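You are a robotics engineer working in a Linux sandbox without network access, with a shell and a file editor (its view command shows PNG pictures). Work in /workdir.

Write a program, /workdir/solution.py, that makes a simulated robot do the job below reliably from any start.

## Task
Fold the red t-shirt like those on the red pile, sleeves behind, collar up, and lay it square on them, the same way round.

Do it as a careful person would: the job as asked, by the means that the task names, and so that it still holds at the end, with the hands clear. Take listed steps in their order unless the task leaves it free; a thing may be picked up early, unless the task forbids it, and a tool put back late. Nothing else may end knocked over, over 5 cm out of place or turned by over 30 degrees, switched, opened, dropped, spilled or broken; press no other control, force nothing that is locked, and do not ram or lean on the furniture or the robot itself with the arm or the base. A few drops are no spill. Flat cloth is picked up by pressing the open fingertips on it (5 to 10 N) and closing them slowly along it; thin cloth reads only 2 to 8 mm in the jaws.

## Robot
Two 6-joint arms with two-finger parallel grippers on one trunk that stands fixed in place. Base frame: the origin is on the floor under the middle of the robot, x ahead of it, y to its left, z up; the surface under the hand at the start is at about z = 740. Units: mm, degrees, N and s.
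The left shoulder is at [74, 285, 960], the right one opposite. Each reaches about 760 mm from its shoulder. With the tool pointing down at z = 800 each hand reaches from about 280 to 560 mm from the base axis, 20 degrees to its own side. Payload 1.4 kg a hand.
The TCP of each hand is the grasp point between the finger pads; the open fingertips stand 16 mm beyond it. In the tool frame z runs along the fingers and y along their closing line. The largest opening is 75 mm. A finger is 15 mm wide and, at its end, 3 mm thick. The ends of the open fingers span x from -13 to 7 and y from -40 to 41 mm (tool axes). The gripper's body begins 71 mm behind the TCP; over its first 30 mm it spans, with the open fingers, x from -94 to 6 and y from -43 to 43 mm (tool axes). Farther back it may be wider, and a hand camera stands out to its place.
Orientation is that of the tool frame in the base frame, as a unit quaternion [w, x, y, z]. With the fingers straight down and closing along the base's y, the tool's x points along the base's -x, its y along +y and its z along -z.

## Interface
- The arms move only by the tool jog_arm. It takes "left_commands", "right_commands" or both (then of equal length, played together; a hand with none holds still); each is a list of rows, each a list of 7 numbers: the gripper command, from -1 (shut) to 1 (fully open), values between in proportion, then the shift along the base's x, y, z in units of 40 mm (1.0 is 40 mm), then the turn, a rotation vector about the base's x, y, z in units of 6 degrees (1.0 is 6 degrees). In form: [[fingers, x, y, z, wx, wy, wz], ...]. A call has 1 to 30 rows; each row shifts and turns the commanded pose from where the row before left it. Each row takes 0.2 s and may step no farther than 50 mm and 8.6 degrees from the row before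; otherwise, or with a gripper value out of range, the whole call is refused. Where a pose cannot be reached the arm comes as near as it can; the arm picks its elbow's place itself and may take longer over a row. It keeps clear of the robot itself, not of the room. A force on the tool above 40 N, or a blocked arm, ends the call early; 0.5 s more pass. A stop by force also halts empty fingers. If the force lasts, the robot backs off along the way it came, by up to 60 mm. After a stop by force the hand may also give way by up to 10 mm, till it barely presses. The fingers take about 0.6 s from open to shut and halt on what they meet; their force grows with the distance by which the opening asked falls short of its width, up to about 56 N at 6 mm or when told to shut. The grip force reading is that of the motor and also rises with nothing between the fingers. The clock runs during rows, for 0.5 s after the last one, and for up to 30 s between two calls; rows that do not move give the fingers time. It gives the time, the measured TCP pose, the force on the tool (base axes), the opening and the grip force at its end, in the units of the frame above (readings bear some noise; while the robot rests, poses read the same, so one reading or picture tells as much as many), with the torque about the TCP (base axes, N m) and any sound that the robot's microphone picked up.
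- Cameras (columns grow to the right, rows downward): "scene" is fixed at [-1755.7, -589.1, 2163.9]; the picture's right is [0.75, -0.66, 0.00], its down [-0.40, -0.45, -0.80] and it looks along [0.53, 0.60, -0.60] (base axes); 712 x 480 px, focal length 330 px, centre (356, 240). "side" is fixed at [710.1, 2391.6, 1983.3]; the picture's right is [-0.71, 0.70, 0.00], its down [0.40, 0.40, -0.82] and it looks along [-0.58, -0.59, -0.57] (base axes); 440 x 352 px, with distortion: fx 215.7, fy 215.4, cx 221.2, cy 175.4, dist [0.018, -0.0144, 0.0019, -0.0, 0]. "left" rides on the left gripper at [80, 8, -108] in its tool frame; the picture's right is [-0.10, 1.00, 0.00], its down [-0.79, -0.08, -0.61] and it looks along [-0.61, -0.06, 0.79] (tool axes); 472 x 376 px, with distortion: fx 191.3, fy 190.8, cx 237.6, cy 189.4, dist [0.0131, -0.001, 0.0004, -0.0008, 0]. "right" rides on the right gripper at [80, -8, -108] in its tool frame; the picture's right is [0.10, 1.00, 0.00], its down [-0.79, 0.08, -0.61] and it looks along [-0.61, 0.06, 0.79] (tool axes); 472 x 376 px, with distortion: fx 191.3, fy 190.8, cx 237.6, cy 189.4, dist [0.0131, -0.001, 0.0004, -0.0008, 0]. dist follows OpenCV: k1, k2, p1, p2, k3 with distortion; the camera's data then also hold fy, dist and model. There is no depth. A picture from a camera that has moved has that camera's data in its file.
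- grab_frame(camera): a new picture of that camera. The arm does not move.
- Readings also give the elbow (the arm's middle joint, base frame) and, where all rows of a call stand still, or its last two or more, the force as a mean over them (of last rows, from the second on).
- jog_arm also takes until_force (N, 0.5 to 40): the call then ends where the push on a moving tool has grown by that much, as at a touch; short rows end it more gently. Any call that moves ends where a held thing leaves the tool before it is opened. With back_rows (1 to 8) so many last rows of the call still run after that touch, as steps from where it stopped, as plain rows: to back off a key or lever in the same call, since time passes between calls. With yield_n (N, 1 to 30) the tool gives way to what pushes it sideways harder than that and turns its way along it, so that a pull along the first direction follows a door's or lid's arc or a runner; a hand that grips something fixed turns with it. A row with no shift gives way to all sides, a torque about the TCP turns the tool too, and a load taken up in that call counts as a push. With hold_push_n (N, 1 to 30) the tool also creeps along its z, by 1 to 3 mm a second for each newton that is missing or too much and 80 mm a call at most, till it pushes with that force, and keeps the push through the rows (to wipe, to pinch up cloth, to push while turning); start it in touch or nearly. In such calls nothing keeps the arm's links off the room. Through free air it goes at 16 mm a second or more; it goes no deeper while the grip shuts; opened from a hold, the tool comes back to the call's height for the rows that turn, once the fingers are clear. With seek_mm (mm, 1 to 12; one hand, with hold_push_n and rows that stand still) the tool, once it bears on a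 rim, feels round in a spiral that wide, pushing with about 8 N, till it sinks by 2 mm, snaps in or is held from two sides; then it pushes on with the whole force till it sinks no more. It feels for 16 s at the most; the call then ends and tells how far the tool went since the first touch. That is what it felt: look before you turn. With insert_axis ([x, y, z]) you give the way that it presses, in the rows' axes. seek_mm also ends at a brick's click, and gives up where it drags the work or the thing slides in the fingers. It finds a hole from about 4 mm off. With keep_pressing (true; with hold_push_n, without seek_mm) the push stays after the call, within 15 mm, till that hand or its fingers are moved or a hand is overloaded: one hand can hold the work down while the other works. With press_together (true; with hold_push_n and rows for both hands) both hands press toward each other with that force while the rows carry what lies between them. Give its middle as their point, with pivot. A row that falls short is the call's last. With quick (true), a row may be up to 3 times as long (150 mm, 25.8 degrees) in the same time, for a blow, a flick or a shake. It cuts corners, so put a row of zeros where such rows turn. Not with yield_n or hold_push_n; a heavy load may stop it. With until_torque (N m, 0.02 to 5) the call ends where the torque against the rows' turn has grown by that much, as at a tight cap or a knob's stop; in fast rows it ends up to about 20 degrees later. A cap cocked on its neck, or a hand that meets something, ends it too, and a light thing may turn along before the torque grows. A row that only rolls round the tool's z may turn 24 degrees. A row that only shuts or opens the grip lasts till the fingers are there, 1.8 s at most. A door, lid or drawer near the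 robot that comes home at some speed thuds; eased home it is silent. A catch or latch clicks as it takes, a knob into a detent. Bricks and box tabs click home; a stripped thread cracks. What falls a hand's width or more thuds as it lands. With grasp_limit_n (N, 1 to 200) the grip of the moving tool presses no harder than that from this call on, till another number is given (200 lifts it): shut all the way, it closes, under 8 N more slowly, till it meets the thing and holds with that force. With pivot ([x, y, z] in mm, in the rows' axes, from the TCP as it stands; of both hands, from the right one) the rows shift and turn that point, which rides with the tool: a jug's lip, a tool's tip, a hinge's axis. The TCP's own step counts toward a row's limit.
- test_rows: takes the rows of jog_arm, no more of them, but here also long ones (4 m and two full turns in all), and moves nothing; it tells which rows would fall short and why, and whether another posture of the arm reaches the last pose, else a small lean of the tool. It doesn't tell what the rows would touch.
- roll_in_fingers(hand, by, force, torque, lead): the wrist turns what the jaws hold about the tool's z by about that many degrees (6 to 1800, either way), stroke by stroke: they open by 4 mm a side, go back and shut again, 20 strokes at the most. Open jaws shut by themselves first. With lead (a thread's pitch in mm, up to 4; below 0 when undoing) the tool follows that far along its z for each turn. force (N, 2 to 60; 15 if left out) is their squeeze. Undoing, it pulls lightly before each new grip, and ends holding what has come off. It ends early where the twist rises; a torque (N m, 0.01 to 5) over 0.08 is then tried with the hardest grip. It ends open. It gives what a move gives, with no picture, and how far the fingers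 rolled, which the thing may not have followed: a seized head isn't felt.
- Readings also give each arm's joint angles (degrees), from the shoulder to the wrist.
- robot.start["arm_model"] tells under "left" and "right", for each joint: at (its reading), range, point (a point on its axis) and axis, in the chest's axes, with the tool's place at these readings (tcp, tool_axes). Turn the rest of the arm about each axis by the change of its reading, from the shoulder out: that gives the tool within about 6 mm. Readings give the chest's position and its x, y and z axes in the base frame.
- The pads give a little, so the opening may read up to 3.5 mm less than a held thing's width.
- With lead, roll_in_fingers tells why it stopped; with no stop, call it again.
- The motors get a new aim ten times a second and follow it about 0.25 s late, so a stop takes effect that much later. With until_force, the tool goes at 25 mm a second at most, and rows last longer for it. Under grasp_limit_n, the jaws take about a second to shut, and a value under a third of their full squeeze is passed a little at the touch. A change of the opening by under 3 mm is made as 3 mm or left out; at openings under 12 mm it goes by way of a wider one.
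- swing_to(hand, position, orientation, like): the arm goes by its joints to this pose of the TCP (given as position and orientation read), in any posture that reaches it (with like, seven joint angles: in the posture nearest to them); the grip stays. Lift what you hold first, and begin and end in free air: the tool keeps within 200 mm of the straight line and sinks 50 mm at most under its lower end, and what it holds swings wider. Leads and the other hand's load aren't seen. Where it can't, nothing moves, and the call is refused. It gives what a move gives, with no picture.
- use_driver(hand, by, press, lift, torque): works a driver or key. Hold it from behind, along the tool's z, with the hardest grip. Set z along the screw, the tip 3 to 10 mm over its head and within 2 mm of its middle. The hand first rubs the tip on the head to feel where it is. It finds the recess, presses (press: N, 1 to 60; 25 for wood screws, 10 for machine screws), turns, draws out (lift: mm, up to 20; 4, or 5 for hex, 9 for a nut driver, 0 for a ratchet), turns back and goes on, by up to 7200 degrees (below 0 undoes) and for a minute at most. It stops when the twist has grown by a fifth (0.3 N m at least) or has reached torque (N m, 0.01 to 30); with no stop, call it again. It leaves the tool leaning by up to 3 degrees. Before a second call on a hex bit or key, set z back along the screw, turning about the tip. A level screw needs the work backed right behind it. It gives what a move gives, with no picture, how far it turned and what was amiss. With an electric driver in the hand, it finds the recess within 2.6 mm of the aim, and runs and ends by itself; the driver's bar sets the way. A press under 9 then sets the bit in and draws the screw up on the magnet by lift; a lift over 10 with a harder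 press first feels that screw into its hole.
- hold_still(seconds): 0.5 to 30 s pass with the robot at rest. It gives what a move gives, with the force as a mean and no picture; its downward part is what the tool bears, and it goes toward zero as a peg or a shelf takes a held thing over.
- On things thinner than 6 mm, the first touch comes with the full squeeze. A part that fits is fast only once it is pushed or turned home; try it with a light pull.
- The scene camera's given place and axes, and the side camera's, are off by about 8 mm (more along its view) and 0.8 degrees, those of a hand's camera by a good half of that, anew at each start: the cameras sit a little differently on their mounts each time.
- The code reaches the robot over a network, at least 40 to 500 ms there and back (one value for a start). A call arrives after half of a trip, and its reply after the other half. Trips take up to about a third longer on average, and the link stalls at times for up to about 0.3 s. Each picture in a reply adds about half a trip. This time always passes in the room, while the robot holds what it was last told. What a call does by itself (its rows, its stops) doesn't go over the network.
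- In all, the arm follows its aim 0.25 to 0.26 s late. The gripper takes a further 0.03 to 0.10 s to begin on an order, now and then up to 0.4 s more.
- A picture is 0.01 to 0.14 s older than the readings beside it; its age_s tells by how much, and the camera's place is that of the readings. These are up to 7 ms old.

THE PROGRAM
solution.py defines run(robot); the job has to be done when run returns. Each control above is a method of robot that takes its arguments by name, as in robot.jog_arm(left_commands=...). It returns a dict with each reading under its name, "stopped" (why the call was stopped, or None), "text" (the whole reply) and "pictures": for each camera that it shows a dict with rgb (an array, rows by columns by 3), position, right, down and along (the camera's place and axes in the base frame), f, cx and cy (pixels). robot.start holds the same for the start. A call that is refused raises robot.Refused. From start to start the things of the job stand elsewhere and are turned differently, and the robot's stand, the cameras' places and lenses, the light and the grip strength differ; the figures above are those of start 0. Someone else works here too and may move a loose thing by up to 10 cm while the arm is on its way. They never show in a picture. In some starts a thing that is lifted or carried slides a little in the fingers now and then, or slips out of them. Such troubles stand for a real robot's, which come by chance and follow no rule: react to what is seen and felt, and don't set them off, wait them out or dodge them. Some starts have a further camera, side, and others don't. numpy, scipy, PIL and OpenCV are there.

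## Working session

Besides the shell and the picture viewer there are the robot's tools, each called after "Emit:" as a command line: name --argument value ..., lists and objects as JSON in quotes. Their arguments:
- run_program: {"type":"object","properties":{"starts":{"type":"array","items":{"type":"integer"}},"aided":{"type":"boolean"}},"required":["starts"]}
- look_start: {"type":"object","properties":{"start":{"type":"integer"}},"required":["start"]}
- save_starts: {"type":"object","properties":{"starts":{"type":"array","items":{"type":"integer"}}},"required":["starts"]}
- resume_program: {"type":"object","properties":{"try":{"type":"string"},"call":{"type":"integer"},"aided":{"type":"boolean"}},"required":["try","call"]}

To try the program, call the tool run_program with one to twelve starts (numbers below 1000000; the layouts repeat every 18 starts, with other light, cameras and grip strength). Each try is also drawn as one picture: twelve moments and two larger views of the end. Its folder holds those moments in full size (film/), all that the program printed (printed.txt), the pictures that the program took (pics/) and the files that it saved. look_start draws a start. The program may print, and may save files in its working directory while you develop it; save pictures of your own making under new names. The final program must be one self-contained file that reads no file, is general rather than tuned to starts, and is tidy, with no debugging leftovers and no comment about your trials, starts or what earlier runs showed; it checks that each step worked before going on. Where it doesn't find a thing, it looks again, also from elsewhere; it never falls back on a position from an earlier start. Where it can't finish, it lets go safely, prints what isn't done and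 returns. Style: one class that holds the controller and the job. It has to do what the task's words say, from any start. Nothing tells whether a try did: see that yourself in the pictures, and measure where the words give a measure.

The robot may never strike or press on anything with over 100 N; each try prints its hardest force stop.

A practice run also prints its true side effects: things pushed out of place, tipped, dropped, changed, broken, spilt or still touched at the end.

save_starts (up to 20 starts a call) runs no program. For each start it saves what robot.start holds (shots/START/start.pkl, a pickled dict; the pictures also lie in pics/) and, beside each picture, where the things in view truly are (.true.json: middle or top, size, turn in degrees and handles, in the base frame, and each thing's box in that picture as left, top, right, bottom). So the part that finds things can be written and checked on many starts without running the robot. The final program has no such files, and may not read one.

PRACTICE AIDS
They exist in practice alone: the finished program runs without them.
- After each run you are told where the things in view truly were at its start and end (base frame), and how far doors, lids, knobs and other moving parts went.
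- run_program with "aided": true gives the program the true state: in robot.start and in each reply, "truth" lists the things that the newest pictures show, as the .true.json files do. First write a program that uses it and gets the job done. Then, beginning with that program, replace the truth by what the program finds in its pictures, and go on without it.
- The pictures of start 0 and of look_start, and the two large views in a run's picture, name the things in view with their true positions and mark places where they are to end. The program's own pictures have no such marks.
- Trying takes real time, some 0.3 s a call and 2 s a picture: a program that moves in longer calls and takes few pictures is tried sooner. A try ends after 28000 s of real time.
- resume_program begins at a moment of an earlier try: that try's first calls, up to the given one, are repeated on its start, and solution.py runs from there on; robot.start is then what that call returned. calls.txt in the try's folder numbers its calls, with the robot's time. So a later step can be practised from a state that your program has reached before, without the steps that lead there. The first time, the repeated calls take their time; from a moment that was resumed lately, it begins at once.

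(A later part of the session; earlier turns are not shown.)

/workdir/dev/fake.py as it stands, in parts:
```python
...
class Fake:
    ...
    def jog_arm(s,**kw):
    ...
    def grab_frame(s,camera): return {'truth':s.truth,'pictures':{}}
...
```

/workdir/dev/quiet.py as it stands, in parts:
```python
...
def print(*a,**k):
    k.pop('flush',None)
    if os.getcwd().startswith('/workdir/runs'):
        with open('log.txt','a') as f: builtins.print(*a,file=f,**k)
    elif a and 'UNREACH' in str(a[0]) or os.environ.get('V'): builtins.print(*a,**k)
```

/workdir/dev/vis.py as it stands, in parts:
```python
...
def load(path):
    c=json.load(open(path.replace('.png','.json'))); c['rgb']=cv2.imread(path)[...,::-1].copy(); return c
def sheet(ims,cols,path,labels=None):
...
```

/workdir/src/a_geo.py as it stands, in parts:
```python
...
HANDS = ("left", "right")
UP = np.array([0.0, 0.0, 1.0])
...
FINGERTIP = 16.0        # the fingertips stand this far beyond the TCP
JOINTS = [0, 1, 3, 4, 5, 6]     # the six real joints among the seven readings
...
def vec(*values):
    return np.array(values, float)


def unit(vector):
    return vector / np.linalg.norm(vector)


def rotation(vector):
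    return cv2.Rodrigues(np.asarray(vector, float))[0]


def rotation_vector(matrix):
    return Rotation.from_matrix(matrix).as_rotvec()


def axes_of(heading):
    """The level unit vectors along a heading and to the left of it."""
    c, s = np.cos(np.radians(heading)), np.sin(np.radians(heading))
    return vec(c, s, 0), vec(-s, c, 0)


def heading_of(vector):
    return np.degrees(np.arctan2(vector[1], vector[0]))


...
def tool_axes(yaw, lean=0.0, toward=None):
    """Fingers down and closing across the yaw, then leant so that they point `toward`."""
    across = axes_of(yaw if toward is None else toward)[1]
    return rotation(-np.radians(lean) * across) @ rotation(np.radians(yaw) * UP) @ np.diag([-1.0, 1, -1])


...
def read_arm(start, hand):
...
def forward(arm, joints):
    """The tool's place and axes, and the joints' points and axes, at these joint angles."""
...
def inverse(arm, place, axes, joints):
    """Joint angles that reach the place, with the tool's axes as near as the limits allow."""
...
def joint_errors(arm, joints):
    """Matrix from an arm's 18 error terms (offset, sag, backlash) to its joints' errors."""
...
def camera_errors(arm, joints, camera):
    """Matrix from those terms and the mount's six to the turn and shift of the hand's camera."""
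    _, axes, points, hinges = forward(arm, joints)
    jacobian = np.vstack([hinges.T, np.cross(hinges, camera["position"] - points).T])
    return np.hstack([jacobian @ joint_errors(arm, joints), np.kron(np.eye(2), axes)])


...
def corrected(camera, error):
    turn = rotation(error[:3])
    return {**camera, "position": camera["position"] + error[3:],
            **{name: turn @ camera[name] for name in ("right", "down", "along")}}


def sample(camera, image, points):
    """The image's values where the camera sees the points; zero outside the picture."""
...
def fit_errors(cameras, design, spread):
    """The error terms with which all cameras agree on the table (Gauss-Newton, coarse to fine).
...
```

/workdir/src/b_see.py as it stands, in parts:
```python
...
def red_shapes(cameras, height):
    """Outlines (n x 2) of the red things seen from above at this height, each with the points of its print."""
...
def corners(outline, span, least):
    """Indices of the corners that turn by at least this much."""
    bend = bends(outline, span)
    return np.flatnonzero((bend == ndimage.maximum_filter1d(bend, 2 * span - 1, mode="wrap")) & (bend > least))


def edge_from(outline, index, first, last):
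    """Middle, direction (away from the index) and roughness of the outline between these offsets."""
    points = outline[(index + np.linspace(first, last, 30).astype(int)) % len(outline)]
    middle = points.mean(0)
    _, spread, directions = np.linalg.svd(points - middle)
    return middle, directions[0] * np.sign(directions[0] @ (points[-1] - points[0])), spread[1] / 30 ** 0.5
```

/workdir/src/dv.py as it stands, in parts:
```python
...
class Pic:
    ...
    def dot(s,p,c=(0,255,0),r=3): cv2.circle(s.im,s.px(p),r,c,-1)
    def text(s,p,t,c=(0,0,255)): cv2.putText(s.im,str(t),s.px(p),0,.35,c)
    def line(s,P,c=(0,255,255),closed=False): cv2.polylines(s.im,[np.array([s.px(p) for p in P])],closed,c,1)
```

View /workdir/v/a.png

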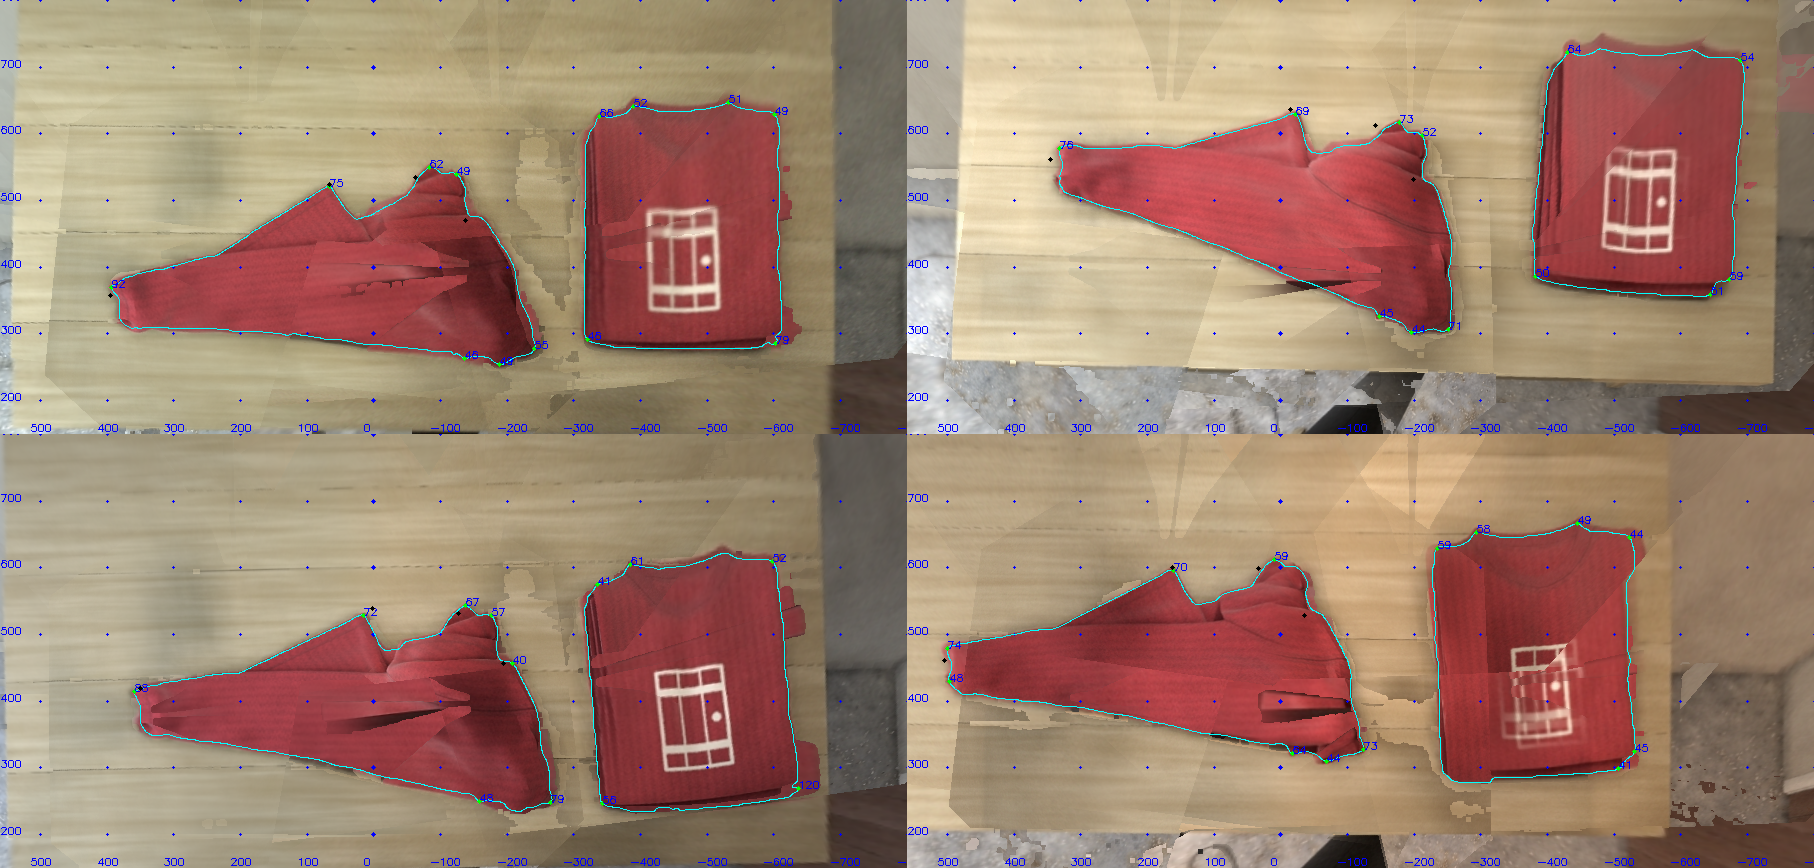

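View /workdir/v/b.png

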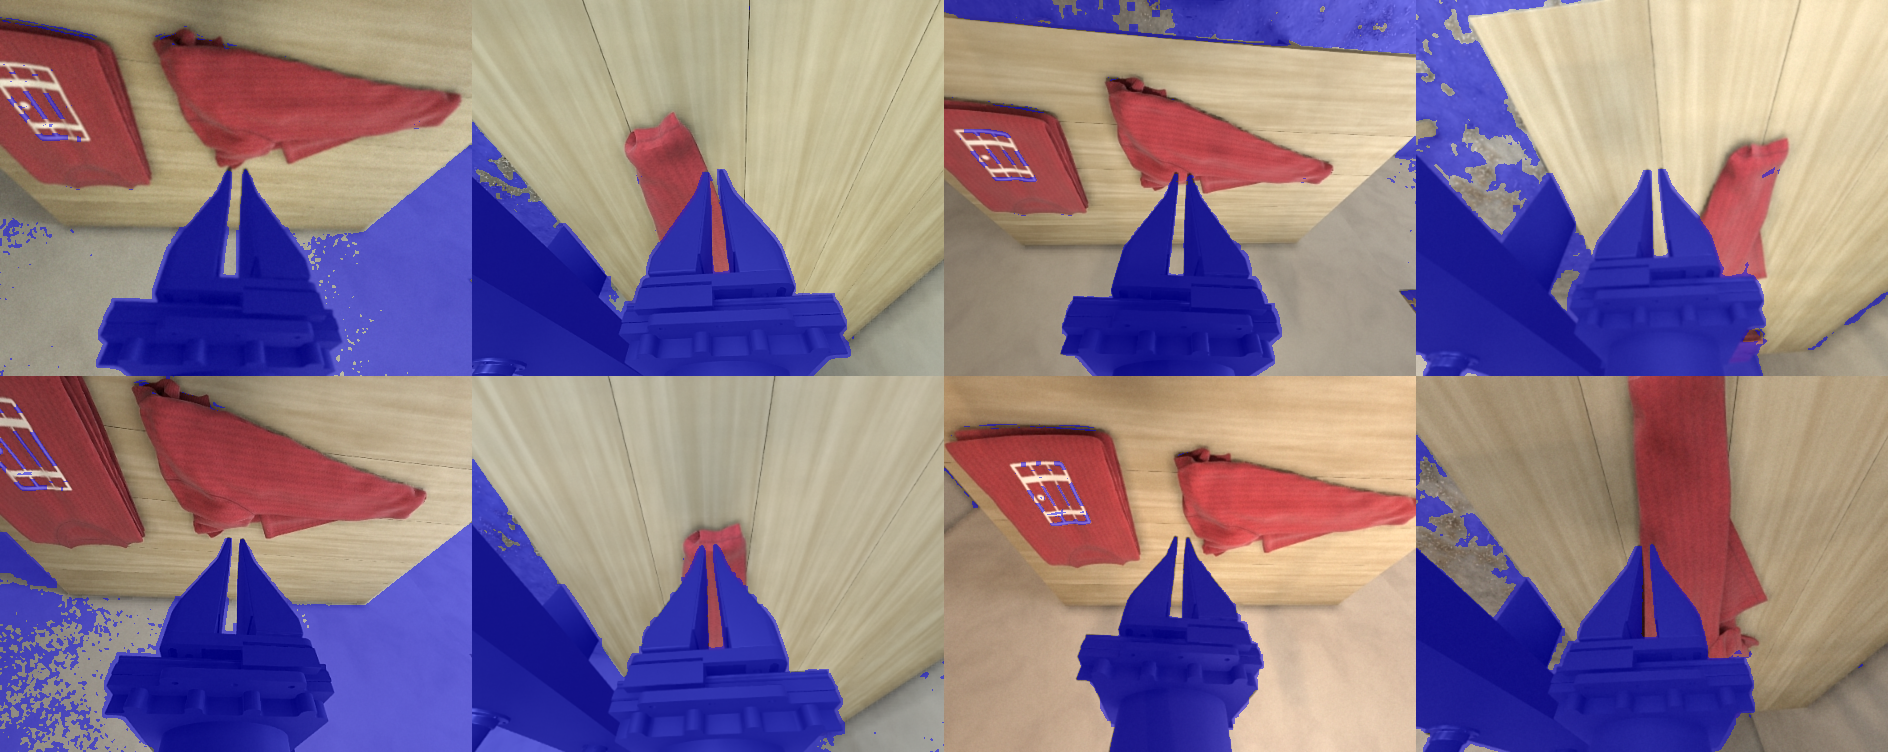

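```bash
cd /workdir/src; python - <<'E'
from dv import *
ims=[]
for S in (3,7):
    d,x=pickle.load(open(f'/tmp/ba{S}.pkl','rb'))
    cams=[corrected(e[1],xi) for e,xi in zip(d,x)]
    T={}
    for e in d:
        for t in e[5]: T[(t['name'],t['centre'][2]>760)]=t
    t=T[('folded red t-shirt',True)]; c=np.array(t['centre']); u,v=axes_of(t['yaw']+90)
    ks=[k for k,cm in enumerate(cams) if d[k][0]=='right' and sample(cm,np.ones((376,472),'f4'),(c+170*u)[None,None])[0,0]>0]
    ks=sorted(ks,key=lambda k:np.linalg.norm(cams[k]['position']-c))[:5]
    for k in ks:
        p=Pic([cams[k]],774,(c[0]-220,c[0]+220),(c[1]-190,c[1]+190),1)
        p.line([c+a*186*u+b*143*v for a,b in((1,1),(1,-1),(-1,-1),(-1,1))],closed=True); p.text(c+[200,180,0],np.round(cams[k]['position']-c),(0,0,0)); ims.append(p.im)
sheet(ims,5,'/workdir/v/a.png')
E
```

```text
(no output)
```

View /workdir/v/a.png

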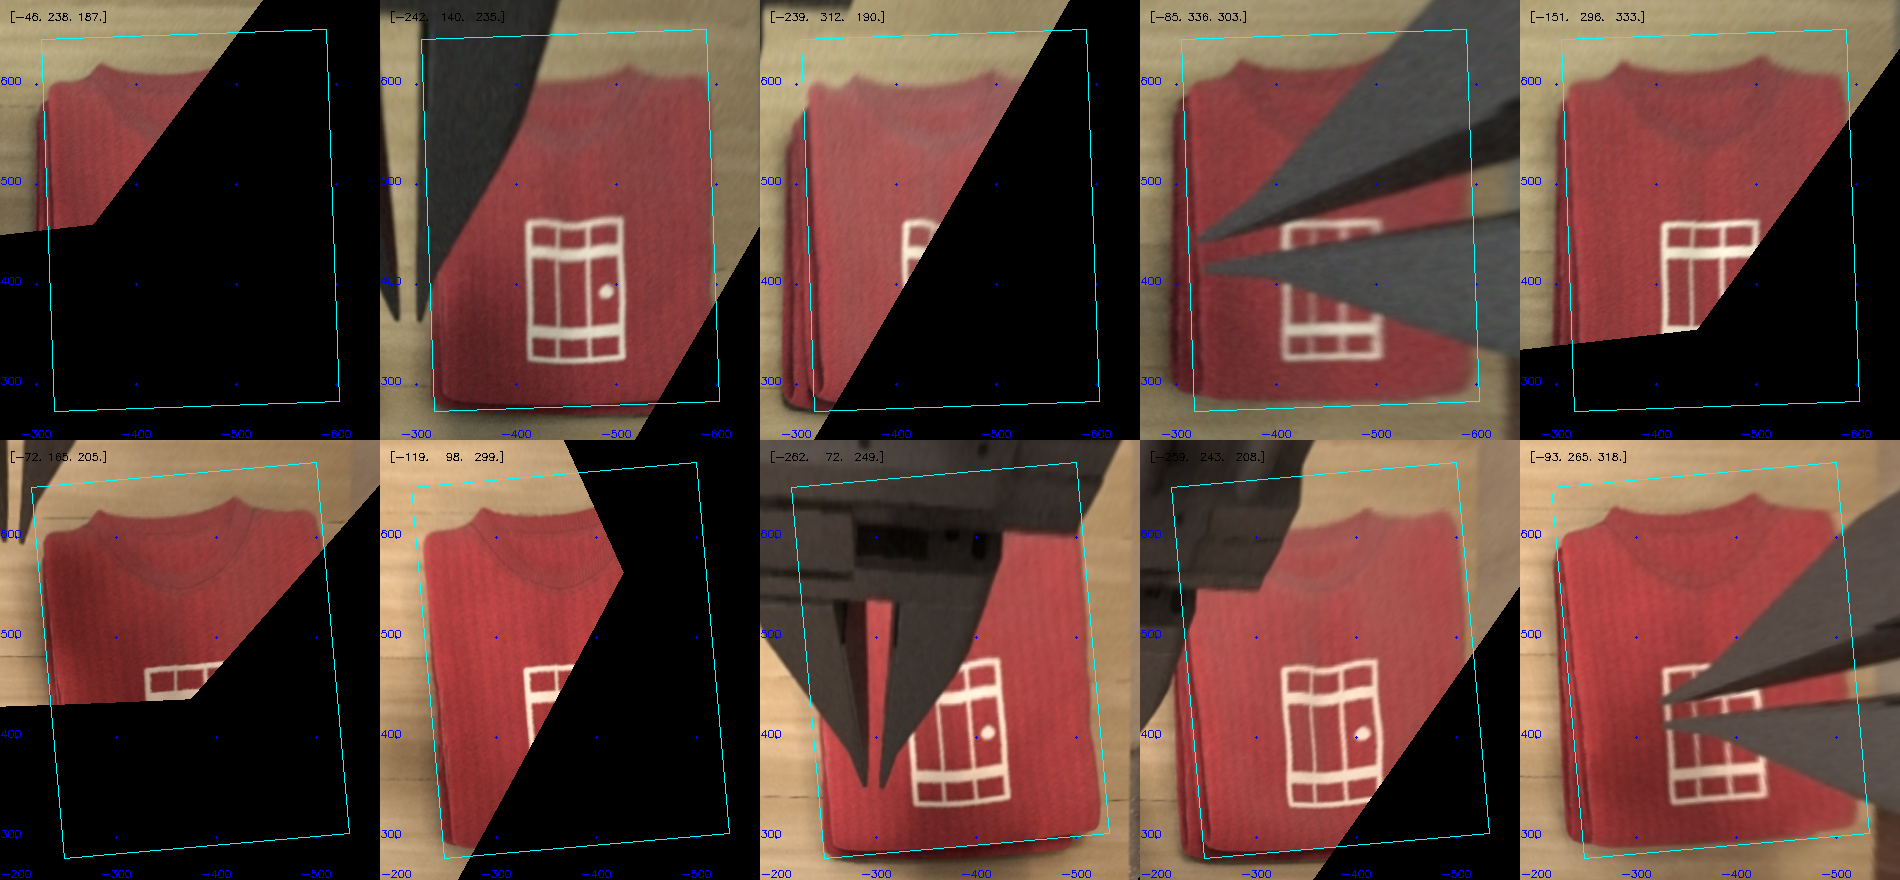

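```bash
cd /workdir/src; cat >> b_see.py <<'E'


def crossing(point, direction, other, other_direction):
    return point + direction * np.linalg.solve(np.c_[direction, -other_direction], other - point)[0]


def hem_corners(shape):
    """The hem's corners in a heap, each as (corner, way along the hem, way along the side seam).

    One forms the heap's long tip; the other is the square corner about a hem's width from it.
    """
    outline, middle = shape["outline"], shape["area"].mean(0)
    tip = outline[np.argmax(np.linalg.norm(outline - middle, axis=1))]
    found = []
    for index in corners(outline, 24, 50):
        edges = [edge_from(outline, index, 10 * way, 45 * way) for way in (1, -1)]
        hem, seam = sorted(edges, key=lambda edge: -edge[1] @ (tip - outline[index]))
        distance = np.linalg.norm(outline[index] - tip)
        if 280 < distance < 470 and abs(hem[1] @ seam[1]) < 0.6 and hem[1] @ (tip - outline[index]) > 0.8 * distance:
            found.append((hem[2] + seam[2] + abs(distance - 370) / 40, crossing(*hem[:2], *seam[:2]), hem[1], seam[1]))
    if not found:
        return None
    square = min(found, key=lambda entry: entry[0])[1:]
    outward = unit(tip - middle)
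    way = np.sign(outward[0] * (square[0] - middle)[1] - outward[1] * (square[0] - middle)[0])
    near_tip = np.linalg.norm(outline - tip, axis=1) < 90
    index = np.argmax(np.where(near_tip, outline @ (outward + 0.8 * way * vec(-outward[1], outward[0])), -np.inf))
    point, seam, _ = edge_from(outline, index, 12 * way, 90 * way)
    hem = way * vec(-seam[1], seam[0])
    end = np.percentile((outline[near_tip & ((outline - point) @ hem < 22)] - point) @ seam, 10)
    return (point + end * seam, hem, seam), square


def rectangle(shape, heading=0.0):
    """Heading (near the given one) and middle of a folded shirt's near edge, its width and its length."""
    outline = shape["outline"]
    steps = np.roll(outline, -10, 0) - np.roll(outline, 10, 0)
    angles = np.arctan2(steps[:, 1], steps[:, 0])
    mean = np.exp(4j * angles).mean()
    for _ in range(3):
        agrees = np.cos(4 * angles - np.angle(mean)) > 0.8
        mean = np.exp(4j * angles[agrees]).mean()
    heading += (np.degrees(np.angle(mean)) / 4 - heading + 45) % 90 - 45
    along, left = axes_of(heading)
    u, v = outline @ along[:2], outline @ left[:2]

    def sides(values, others):
        inner = np.abs(others - (others.max() + others.min()) / 2) < 0.35 * np.ptp(others)
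        low = values < (values.max() + values.min()) / 2
        return np.median(values[inner & low]), np.median(values[inner & ~low])

    near, (right_side, left_side) = sides(u, v)[0], sides(v, u)
    return {"heading": heading, "foot": near * along + (left_side + right_side) / 2 * left,
            "width": left_side - right_side, "length": u.max() - near}
E
cat > c_ctl.py <<'E'


# ------------------------------------------------------ controller and job

class ShirtFolder:
    """Moves both hands, measures what the hand cameras see, and does the job step by step."""

    def __init__(self, robot):
        self.robot, self.state = robot, robot.start
        self.arms = {hand: read_arm(robot.start, hand) for hand in HANDS}
        self.errors = {hand: np.zeros(24) for hand in HANDS}
        self.gaps = {hand: self.state[f"{hand}_gripper_width"] for hand in HANDS}
        self.holding, self.sent, self.aims = (), {}, {}
        self.start_from_readings()

    # ---- readings

    def joints(self, hand):
        return np.radians(self.state[f"{hand}_joint angles"])[JOINTS]

    def joint_error(self, hand, joints):
        return joint_errors(self.arms[hand], joints) @ self.errors[hand][:18]

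    def start_from_readings(self):
        for hand in HANDS:
            turn = Rotation.from_quat(np.roll(self.state[f"{hand}_orientation"], -1))
            self.sent[hand] = np.array(self.state[f"{hand}_position"]), turn.as_matrix()
            self.aims[hand] = self.joints(hand) + self.joint_error(hand, self.joints(hand))

    def fingertips(self, hand, joints=None):
        """Where the fingertips are at these true joint angles (left out: now), and the tool's axes."""
        if joints is None:
            joints = self.joints(hand) + self.joint_error(hand, self.joints(hand))
        place, axes = forward(self.arms[hand], joints)[:2]
        return place + FINGERTIP * axes[:, 2], axes

    def aimed(self, hand):
        return self.fingertips(hand, self.aims[hand])

    def lag(self, hand):
        return np.array(self.state[f"{hand}_position"]) - self.sent[hand][0]

    def has_cloth(self, hand):
        return 0.5 < self.state[f"{hand}_gripper_width"] < 15

    # ---- poses

    def solve(self, hand, point, axes, joints):
        return inverse(self.arms[hand], point - FINGERTIP * axes[:, 2], axes, joints)

    def reaches(self, hand, point, axes):
        got, got_axes = self.fingertips(hand, self.solve(hand, point, axes, self.aims[hand]))
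        return np.linalg.norm(got - point) < 1 and np.linalg.norm(rotation_vector(got_axes @ axes.T)) < 0.03

    def bearing(self, hand, point):
        return heading_of(point - self.arms[hand]["points"][0])

    def pose(self, hand, point, yaw, least_lean=0):
        """A pose with the fingertips at the point, leant away from the shoulder as little as it takes."""
        point = np.asarray(point, float)
        for lean in range(least_lean, 106, 5):
            axes = tool_axes(yaw, lean, self.bearing(hand, point))
            if self.reaches(hand, point, axes):
                break
        return point, axes

    def pinch_pose(self, hand, point, yaw):
        """A pose with both fingertips on the surface at the point, as near to upright and to the yaw as it can be."""
        off = self.bearing(hand, point) - yaw
        options = [(lean, share * off) for lean in range(0, 70, 5) for share in (0, 0.15, 0.3, 0.5, 0.75, 1)]
        for lean, swing in sorted(options, key=lambda option: option[0] + abs(option[1])):
            tip, axes = point + 7 * np.sin(np.radians(lean)) * UP, tool_axes(yaw + swing, lean)
            if self.reaches(hand, tip - 15 * UP, axes) and self.reaches(hand, tip + 20 * UP, axes):
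                return tip, axes
        raise RuntimeError(f"the {hand} hand cannot reach the cloth at {point.round()}")

    # ---- motion

    def plan(self, stop, hands):
        """Rows of true joint angles and finger gaps that lead from the last aim to a stop."""
        pace, begin = stop.get("pace", 45), {hand: self.aimed(hand) for hand in hands}
        goal, count = dict(begin), stop.get("rows", 1)
        for hand in set(hands) & set(stop):
            goal[hand] = self.fingertips(hand, self.solve(hand, *stop[hand], self.aims[hand]))
        shifts = {hand: (goal[hand][0] - begin[hand][0], rotation_vector(goal[hand][1] @ begin[hand][1].T)) for hand in hands}
        for shift, turn in shifts.values():
            count = max(count, int(np.ceil(max(np.linalg.norm(shift) / pace, np.degrees(np.linalg.norm(turn)) / 7.5))))
        rows = [{} for _ in range(count)]
        for hand, (shift, turn) in shifts.items():
            gaps = np.linspace(self.gaps[hand], stop.get("gap", self.gaps[hand]) if hand in stop else self.gaps[hand], count + 1)
            for n, row in enumerate(rows, 1):
                if hand in stop:
                    self.aims[hand] = self.solve(hand, begin[hand][0] + shift * n / count,
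                                                 rotation(turn * n / count) @ begin[hand][1], self.aims[hand])
                row[hand] = self.aims[hand], gaps[n]
            self.gaps[hand] = gaps[-1]
        return rows

    def commands(self, row):
        """The jog_arm rows (mostly one) that take the commanded poses to a planned row."""
        steps = {}
        for hand, (joints, gap) in row.items():
            place, axes = forward(self.arms[hand], joints - self.joint_error(hand, joints))[:2]
            turn = np.degrees(rotation_vector(axes @ self.sent[hand][1].T))
            steps[hand], self.sent[hand] = (gap / 37.5 - 1, place - self.sent[hand][0], turn), (place, axes)
        count = 1 + int(max(max(np.linalg.norm(shift) / 49.5, np.linalg.norm(turn) / 8.5) for _, shift, turn in steps.values()))
        return [{hand: [min(grip, 1.0), *(shift / 40 / count), *(turn / 6 / count)]
                 for hand, (grip, shift, turn) in steps.items()}] * count

    def jog(self, rows):
        self.state = self.robot.jog_arm(**{f"{hand}_commands": [row[hand] for row in rows] for hand in rows[0]})

    def move(self, *stops, tries=3):
        """Go through the stops: dicts with a pose per hand and, if wanted, a finger gap, a pace and a least row count."""
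        hands = [hand for hand in HANDS if any(hand in stop for stop in stops)]
        track = [(number, row, command) for number, stop in enumerate(stops)
                 for row in self.plan(stop, hands) for command in self.commands(row)]
        for first in range(0, len(track), 30):
            part = track[first:first + 30]
            self.jog([command for _, _, command in part])
            cut_short = self.state["stopped"] or "out of reach" in self.state["text"]
            dropped = [hand for hand in self.holding if not self.has_cloth(hand)]
            if not cut_short and not dropped:
                continue
            self.start_from_readings()
            number, row, _ = min(part, key=lambda entry: sum(
                np.linalg.norm(self.fingertips(hand, joints)[0] - self.aimed(hand)[0])
                + abs(gap - self.state[f"{hand}_gripper_width"]) for hand, (joints, gap) in entry[1].items()))
            self.gaps.update({hand: gap for hand, (_, gap) in row.items()})
            if dropped:
                raise RuntimeError(f"the shirt slipped out of the {dropped[0]} hand")
            if tries == 0:
                raise RuntimeError(f"the arms were stopped: {self.state['stopped'] or 'out of reach'}")
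            rest = stops[number + (not self.state["stopped"]):]
            return self.move(*rest, tries=tries - 1) if rest else None

    def both(self, points, yaws, least_lean=0, **options):
        """A stop for both hands."""
        return {**{hand: self.pose(hand, point, yaw, least_lean) for hand, point, yaw in zip(HANDS, points, yaws)}, **options}

    def shifted(self, poses, by, **options):
        return {**{hand: (point + by, axes) for hand, (point, axes) in poses.items()}, **options}

    # ---- looking

    def picture(self, hand):
        camera = self.robot.grab_frame(camera=hand)["pictures"][hand]
        return corrected(camera, camera_errors(self.arms[hand], self.joints(hand), camera) @ self.errors[hand])

    def view_pose(self, hand, x, y, z=1050, yaw=0, lean=8):
        return vec(x, y, z), tool_axes(yaw, lean, self.bearing(hand, vec(x, y, z)) if yaw else 0)

    def look(self, **places):
        """Pictures from above the table, with the hands at these (x, y)."""
        self.move({**{hand: self.view_pose(hand, *place) for hand, place in places.items()}, "gap": 8})
        return [self.picture(hand) for hand in places]

    def calibrate(self):
        """Find the joints' and the camera mounts' errors from views of the table; give those views."""
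        views = [((282, 280), (282, -120)),
                 ((408, 280, 1096, 0, 28), (408, -120, 1096, 0, 28)),
                 ((520, 200, 865, -12, 15), (520, -200, 865, 12, 15)),
                 ((400, 200, 964, 80, 5), (400, -200, 964, -80, 5)),
                 ((400, 380, 844, -90, 0), (400, -200, 844, 90, 0)),
                 ((282, 130), (282, -400))]
        cameras, design = [], np.zeros((2 * len(views), 6, 48 + 12 * len(views)))
        for left, right in views:
            for side, camera in enumerate(self.look(left=left, right=right)):
                n, hand = len(cameras), HANDS[side]
                design[n, :, 24 * side:24 * side + 24] = camera_errors(self.arms[hand], self.joints(hand), camera)
                design[n, :, 48 + 6 * n:54 + 6 * n] = np.eye(6)
                cameras.append(camera)
        offsets, sag, backlash = [1.2, 0.7, 0.7, 1.5, 1.2, 2], [0.01, 0.05, 0.1, 0.5, 0.5, 0.5], [0.01, 0.1, 0.1, 0.4, 0.4, 0.4]
        per_arm = np.r_[np.radians(offsets + sag + backlash + [0.3] * 3), [2.5] * 3]
        per_picture = np.r_[np.radians([0.15] * 3), [1.0] * 3]
        terms = fit_errors(cameras, design, np.r_[np.tile(per_arm, 2), np.tile(per_picture, len(cameras))])
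        for side, hand in enumerate(HANDS):
            self.errors[hand] = terms[24 * side:24 * side + 24]
            self.aims[hand] = self.aims[hand] + self.joint_error(hand, self.aims[hand])
        return [corrected(camera, rows @ terms) for camera, rows in zip(cameras, design)]

    # ---- handling cloth

    def hover(self, points, yaws, gap):
        """Bring the open fingers over the points; give the poses at which they touch."""
        poses = {hand: self.pinch_pose(hand, point, yaw) for hand, point, yaw in zip(HANDS, points, yaws)}
        self.move(self.shifted(poses, 70 * UP, gap=gap))
        return poses

    def pinch(self, poses):
        """Press the open fingertips on the cloth and close them slowly; give the points that they hold."""
        poses = {hand: (point - 5 * axes_of(self.bearing(hand, point))[0], axes) for hand, (point, axes) in poses.items()}
        self.move(self.shifted(poses, 8 * UP, pace=35), self.shifted(poses, -12 * UP, rows=2), self.shifted(poses, -13 * UP),
                  self.shifted(poses, -15 * UP, gap=0, rows=6), {"rows": 2})
        if not all(self.has_cloth(hand) for hand in poses):
            raise RuntimeError("the fingers did not get hold of the cloth")
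        self.holding = tuple(poses)
        return np.array([self.fingertips(hand)[0] for hand in poses])

    def stretch(self):
        """Draw the hands apart until the cloth between them is taut; give their distance."""
        poses = {hand: self.aimed(hand) for hand in HANDS}
        way = unit(poses["left"][0] - poses["right"][0])
        for extra in range(6, 50, 6):
            self.move({hand: (point + sign * extra * way, axes) for sign, (hand, (point, axes)) in zip((1, -1), poses.items())})
            if (self.lag("left") - self.lag("right")) @ way < -11:
                break
        return (self.fingertips("left")[0] - self.fingertips("right")[0]) @ way

    def laying(self, ends, way, lengths, yaws, least_lean=0):
        """Stops that lay hanging cloth of these lengths flat while the hands travel this way to the end points."""
        stops = []
        for share in (0, 0.15, 0.35, 0.6, 0.8, 0.93, 1):
            points = [end - (1 - share) * length * way + length * (1 - share ** 1.15) ** (1 / 1.15) * UP
                      for end, length in zip(ends, lengths)]
            stops.append(self.both(points, yaws, least_lean, pace=30 if share < 0.9 else 18))
        return stops

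    def let_go(self):
        poses, self.holding = {hand: self.aimed(hand) for hand in HANDS}, ()
        back = {hand: (point - 30 * axes[:, 2], axes) for hand, (point, axes) in poses.items()}
        self.move({**poses, "gap": 24}, {"rows": 2}, {**back, "pace": 20}, self.shifted(back, 70 * UP))
E
cat > t1.py <<'E'
from dv import *
ims=[]
for S in (3,9,12,7):
    cams,T=pickle.load(open(f'/tmp/cal{S}.pkl','rb')); sh=red_shapes(cams,744)
    p=Pic(cams,744,(150,800),(-800,560),1.5)
    heap=min(sh,key=lambda s:len(s['print']))
    for c,h,s in hem_corners(heap): p.line([c+40*h,c,c+80*s]); print(c,end=' ')
    pile=max(red_shapes([c for c in cams if c['position'][1]<-300],770),key=lambda s:len(s['print'])); r=rectangle(pile); p.line(pile['outline'])
    t=[t for t in T if t['centre'][2]>760 and 'size' in t][0]; u,v=axes_of(t['yaw']+90)
    print(r,t['yaw']+90,t['centre']-186*u)
    for t in T:
        for q in t.get('own_corners',[]): p.dot(q,(0,0,0),2)
    ims.append(p.im)
sheet(ims,2,'/workdir/v/a.png')
E
python t1.py
```

```text
[377.2 394.1] [523.4  67. ] {'heading': np.float64(0.09214759070901835), 'foot': array([ 273.8, -460.2,    0. ]), 'width': np.float64(268.167931774663), 'length': np.float64(344.063895076296)} 2.0 [ 278.1 -460.5  769. ]
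[581.8 330.5] [632.3 -25. ] {'heading': np.float64(-4.385383263864085), 'foot': array([ 350.6, -517.1,    0. ]), 'width': np.float64(268.93876864929723), 'length': np.float64(345.9306603408016)} -1.0 [ 375.  -516.8  769. ]
[418.1 358.5] [532.2  15.2] {'heading': np.float64(4.839339720392708), 'foot': array([ 242.2, -482.8,    0. ]), 'width': np.float64(273.34914304930396), 'length': np.float64(351.26766770951645)} 5.0 [ 237.7 -491.2  769. ]
[482.1 500.8] [599.1 161.6] {'heading': np.float64(2.671600252274601), 'foot': array([ 281.7, -383.3,    0. ]), 'width': np.float64(264.6109617173329), 'length': np.float64(345.43461893201845)} 5.0 [ 291.7 -390.2  769. ]
```

View /workdir/v/a.png

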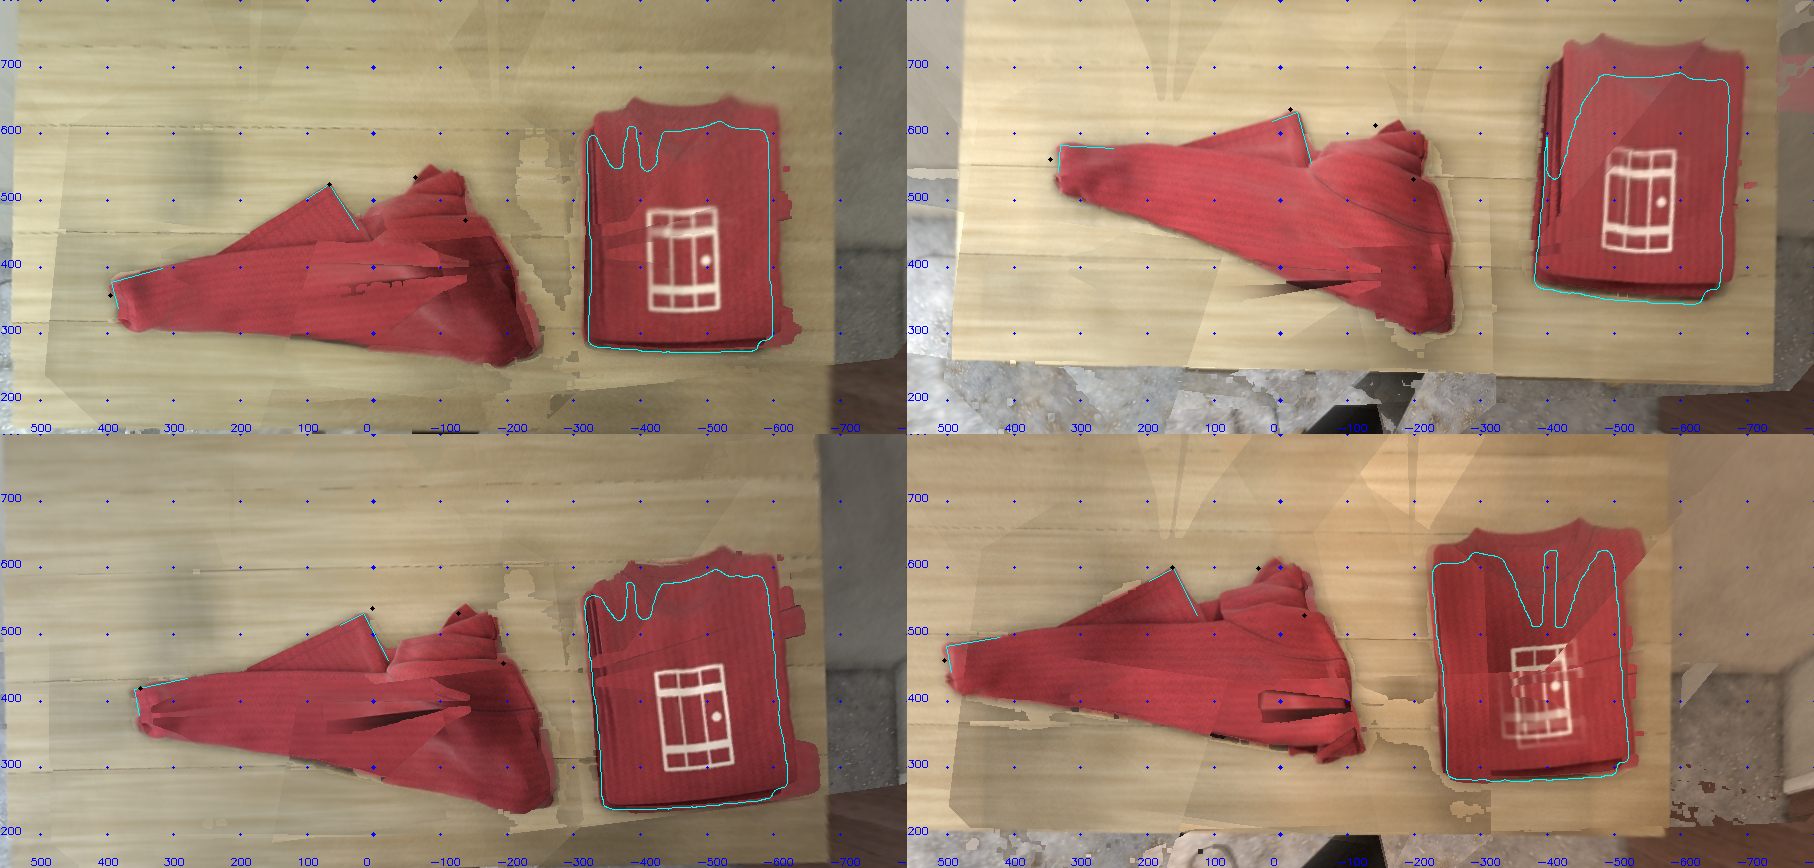

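```bash
cd /workdir/src; python - <<'E'
from dv import *
for S in range(18):
    T={}
    for f in glob.glob(f'/workdir/shots/{S}/pics/*.true.json'):
        for t in json.load(open(f))['things']: T[(t['name'],t['centre'][2]>760)]=t
    t=T[('folded red t-shirt',True)]; b=T[('folded red t-shirt',False)]; u,v=axes_of(t['yaw']+90); s=[x for x in T.values() if 'neck' in x][0]
    foot=t['centre']-182*u; w=foot+v*(-160-foot[1])/v[1]
    print(S,'foot',foot[:2].round(),'head',t['yaw']+90,b['yaw']+90,'straight push ends x',round(w[0]),'hem',s['own_corners'][0][:2],s['own_corners'][1][:2],'min x',min(c[0] for c in s['corners']))
E
```

```text
0 foot [ 313. -561.] head 2.0 0.0 straight push ends x 299 hem [383.0, 272.0] [523.0, -69.0] min x 250.0
1 foot [ 246. -328.] head -8.0 -10.0 straight push ends x 269 hem [336.0, 467.0] [519.0, 147.0] min x 284.0Traceback (most recent call last):
  File "<stdin>", line 6, in <module>
KeyError: ('folded red t-shirt', True)
```

```bash
cd /workdir/src; python - <<'E'
from dv import *
for S in range(18):
    T={}
    for f in glob.glob(f'/workdir/shots/{S}/pics/*.true.json')+glob.glob(f'/workdir/shots/{S+18}/pics/*.true.json'):
        for t in json.load(open(f))['things']: T[(t['name'],t['centre'][2]>760)]=t
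    s=[x for x in T.values() if 'neck' in x]; s=s[0]['own_corners'] if s else [[0],[0]]
    if ('folded red t-shirt',True) not in T: print(S,s[:2]); continue
    t=T[('folded red t-shirt',True)]; u,v=axes_of(t['yaw']+90)
    foot=t['centre']-182*u; w=foot+v*(-160-foot[1])/v[1]
    print(S,'foot',foot[:2].round(),'head',t['yaw']+90,'straight push ends x',round(w[0]),'hem',s[0][:2],s[1][:2])
E
```

```text
0 foot [ 313. -561.] head 2.0 straight push ends x 299 hem [383.0, 272.0] [523.0, -69.0]
1 foot [ 246. -328.] head -8.0 straight push ends x 269 hem [336.0, 467.0] [519.0, 147.0]
2 foot [ 188. -535.] head -1.0 straight push ends x 195 hem [507.0, 354.0] [558.0, -12.0]
3 foot [ 282. -460.] head 2.0 straight push ends x 272 hem [357.0, 395.0] [524.0, 67.0]
4 foot [ 237. -469.] head -9.0 straight push ends x 286 hem [475.0, 313.0] [561.0, -46.0]
5 foot [ 233. -607.] head 8.0 straight push ends x 170 hem [370.0, 272.0] [540.0, -55.0]
6 foot [ 329. -442.] head 5.0 straight push ends x 304 hem [417.0, 480.0] [584.0, 152.0]
7 foot [ 296. -390.] head 5.0 straight push ends x 276 hem [460.0, 505.0] [600.0, 163.0]
8 foot [ 225. -509.] head 7.0 straight push ends x 182 hem [377.0, 392.0] [556.0, 69.0]
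9 foot [ 379. -517.] head -1.0 straight push ends x 385 hem [562.0, 346.0] [637.0, -15.0]
10 foot [ 314. -510.] head 19.0 straight push ends x 193 hem [442.0, 407.0] [561.0, 58.0]
11 foot [ 320. -544.] head 2.0 straight push ends x 307 hem [547.0, 315.0] [604.0, -49.0]
12 foot [ 242. -491.] head 5.0 straight push ends x 213 hem [419.0, 350.0] [539.0, 2.0]
13 foot [ 269. -447.] head 4.0 straight push ends x 249 hem [479.0, 431.0] [567.0, 73.0]
14 foot [ 244. -484.] head 4.0 straight push ends x 222 hem [533.0, 351.0] [575.0, -16.0]
15 foot [ 295. -561.] head 4.0 straight push ends x 267 hem [406.0, 342.0] [527.0, -7.0]
16 foot [ 218. -423.] head -5.0 straight push ends x 241 hem [330.0, 381.0] [527.0, 69.0]
17 foot [ 309. -375.] head 4.0 straight push ends x 294 hem [453.0, 490.0] [608.0, 156.0]
```

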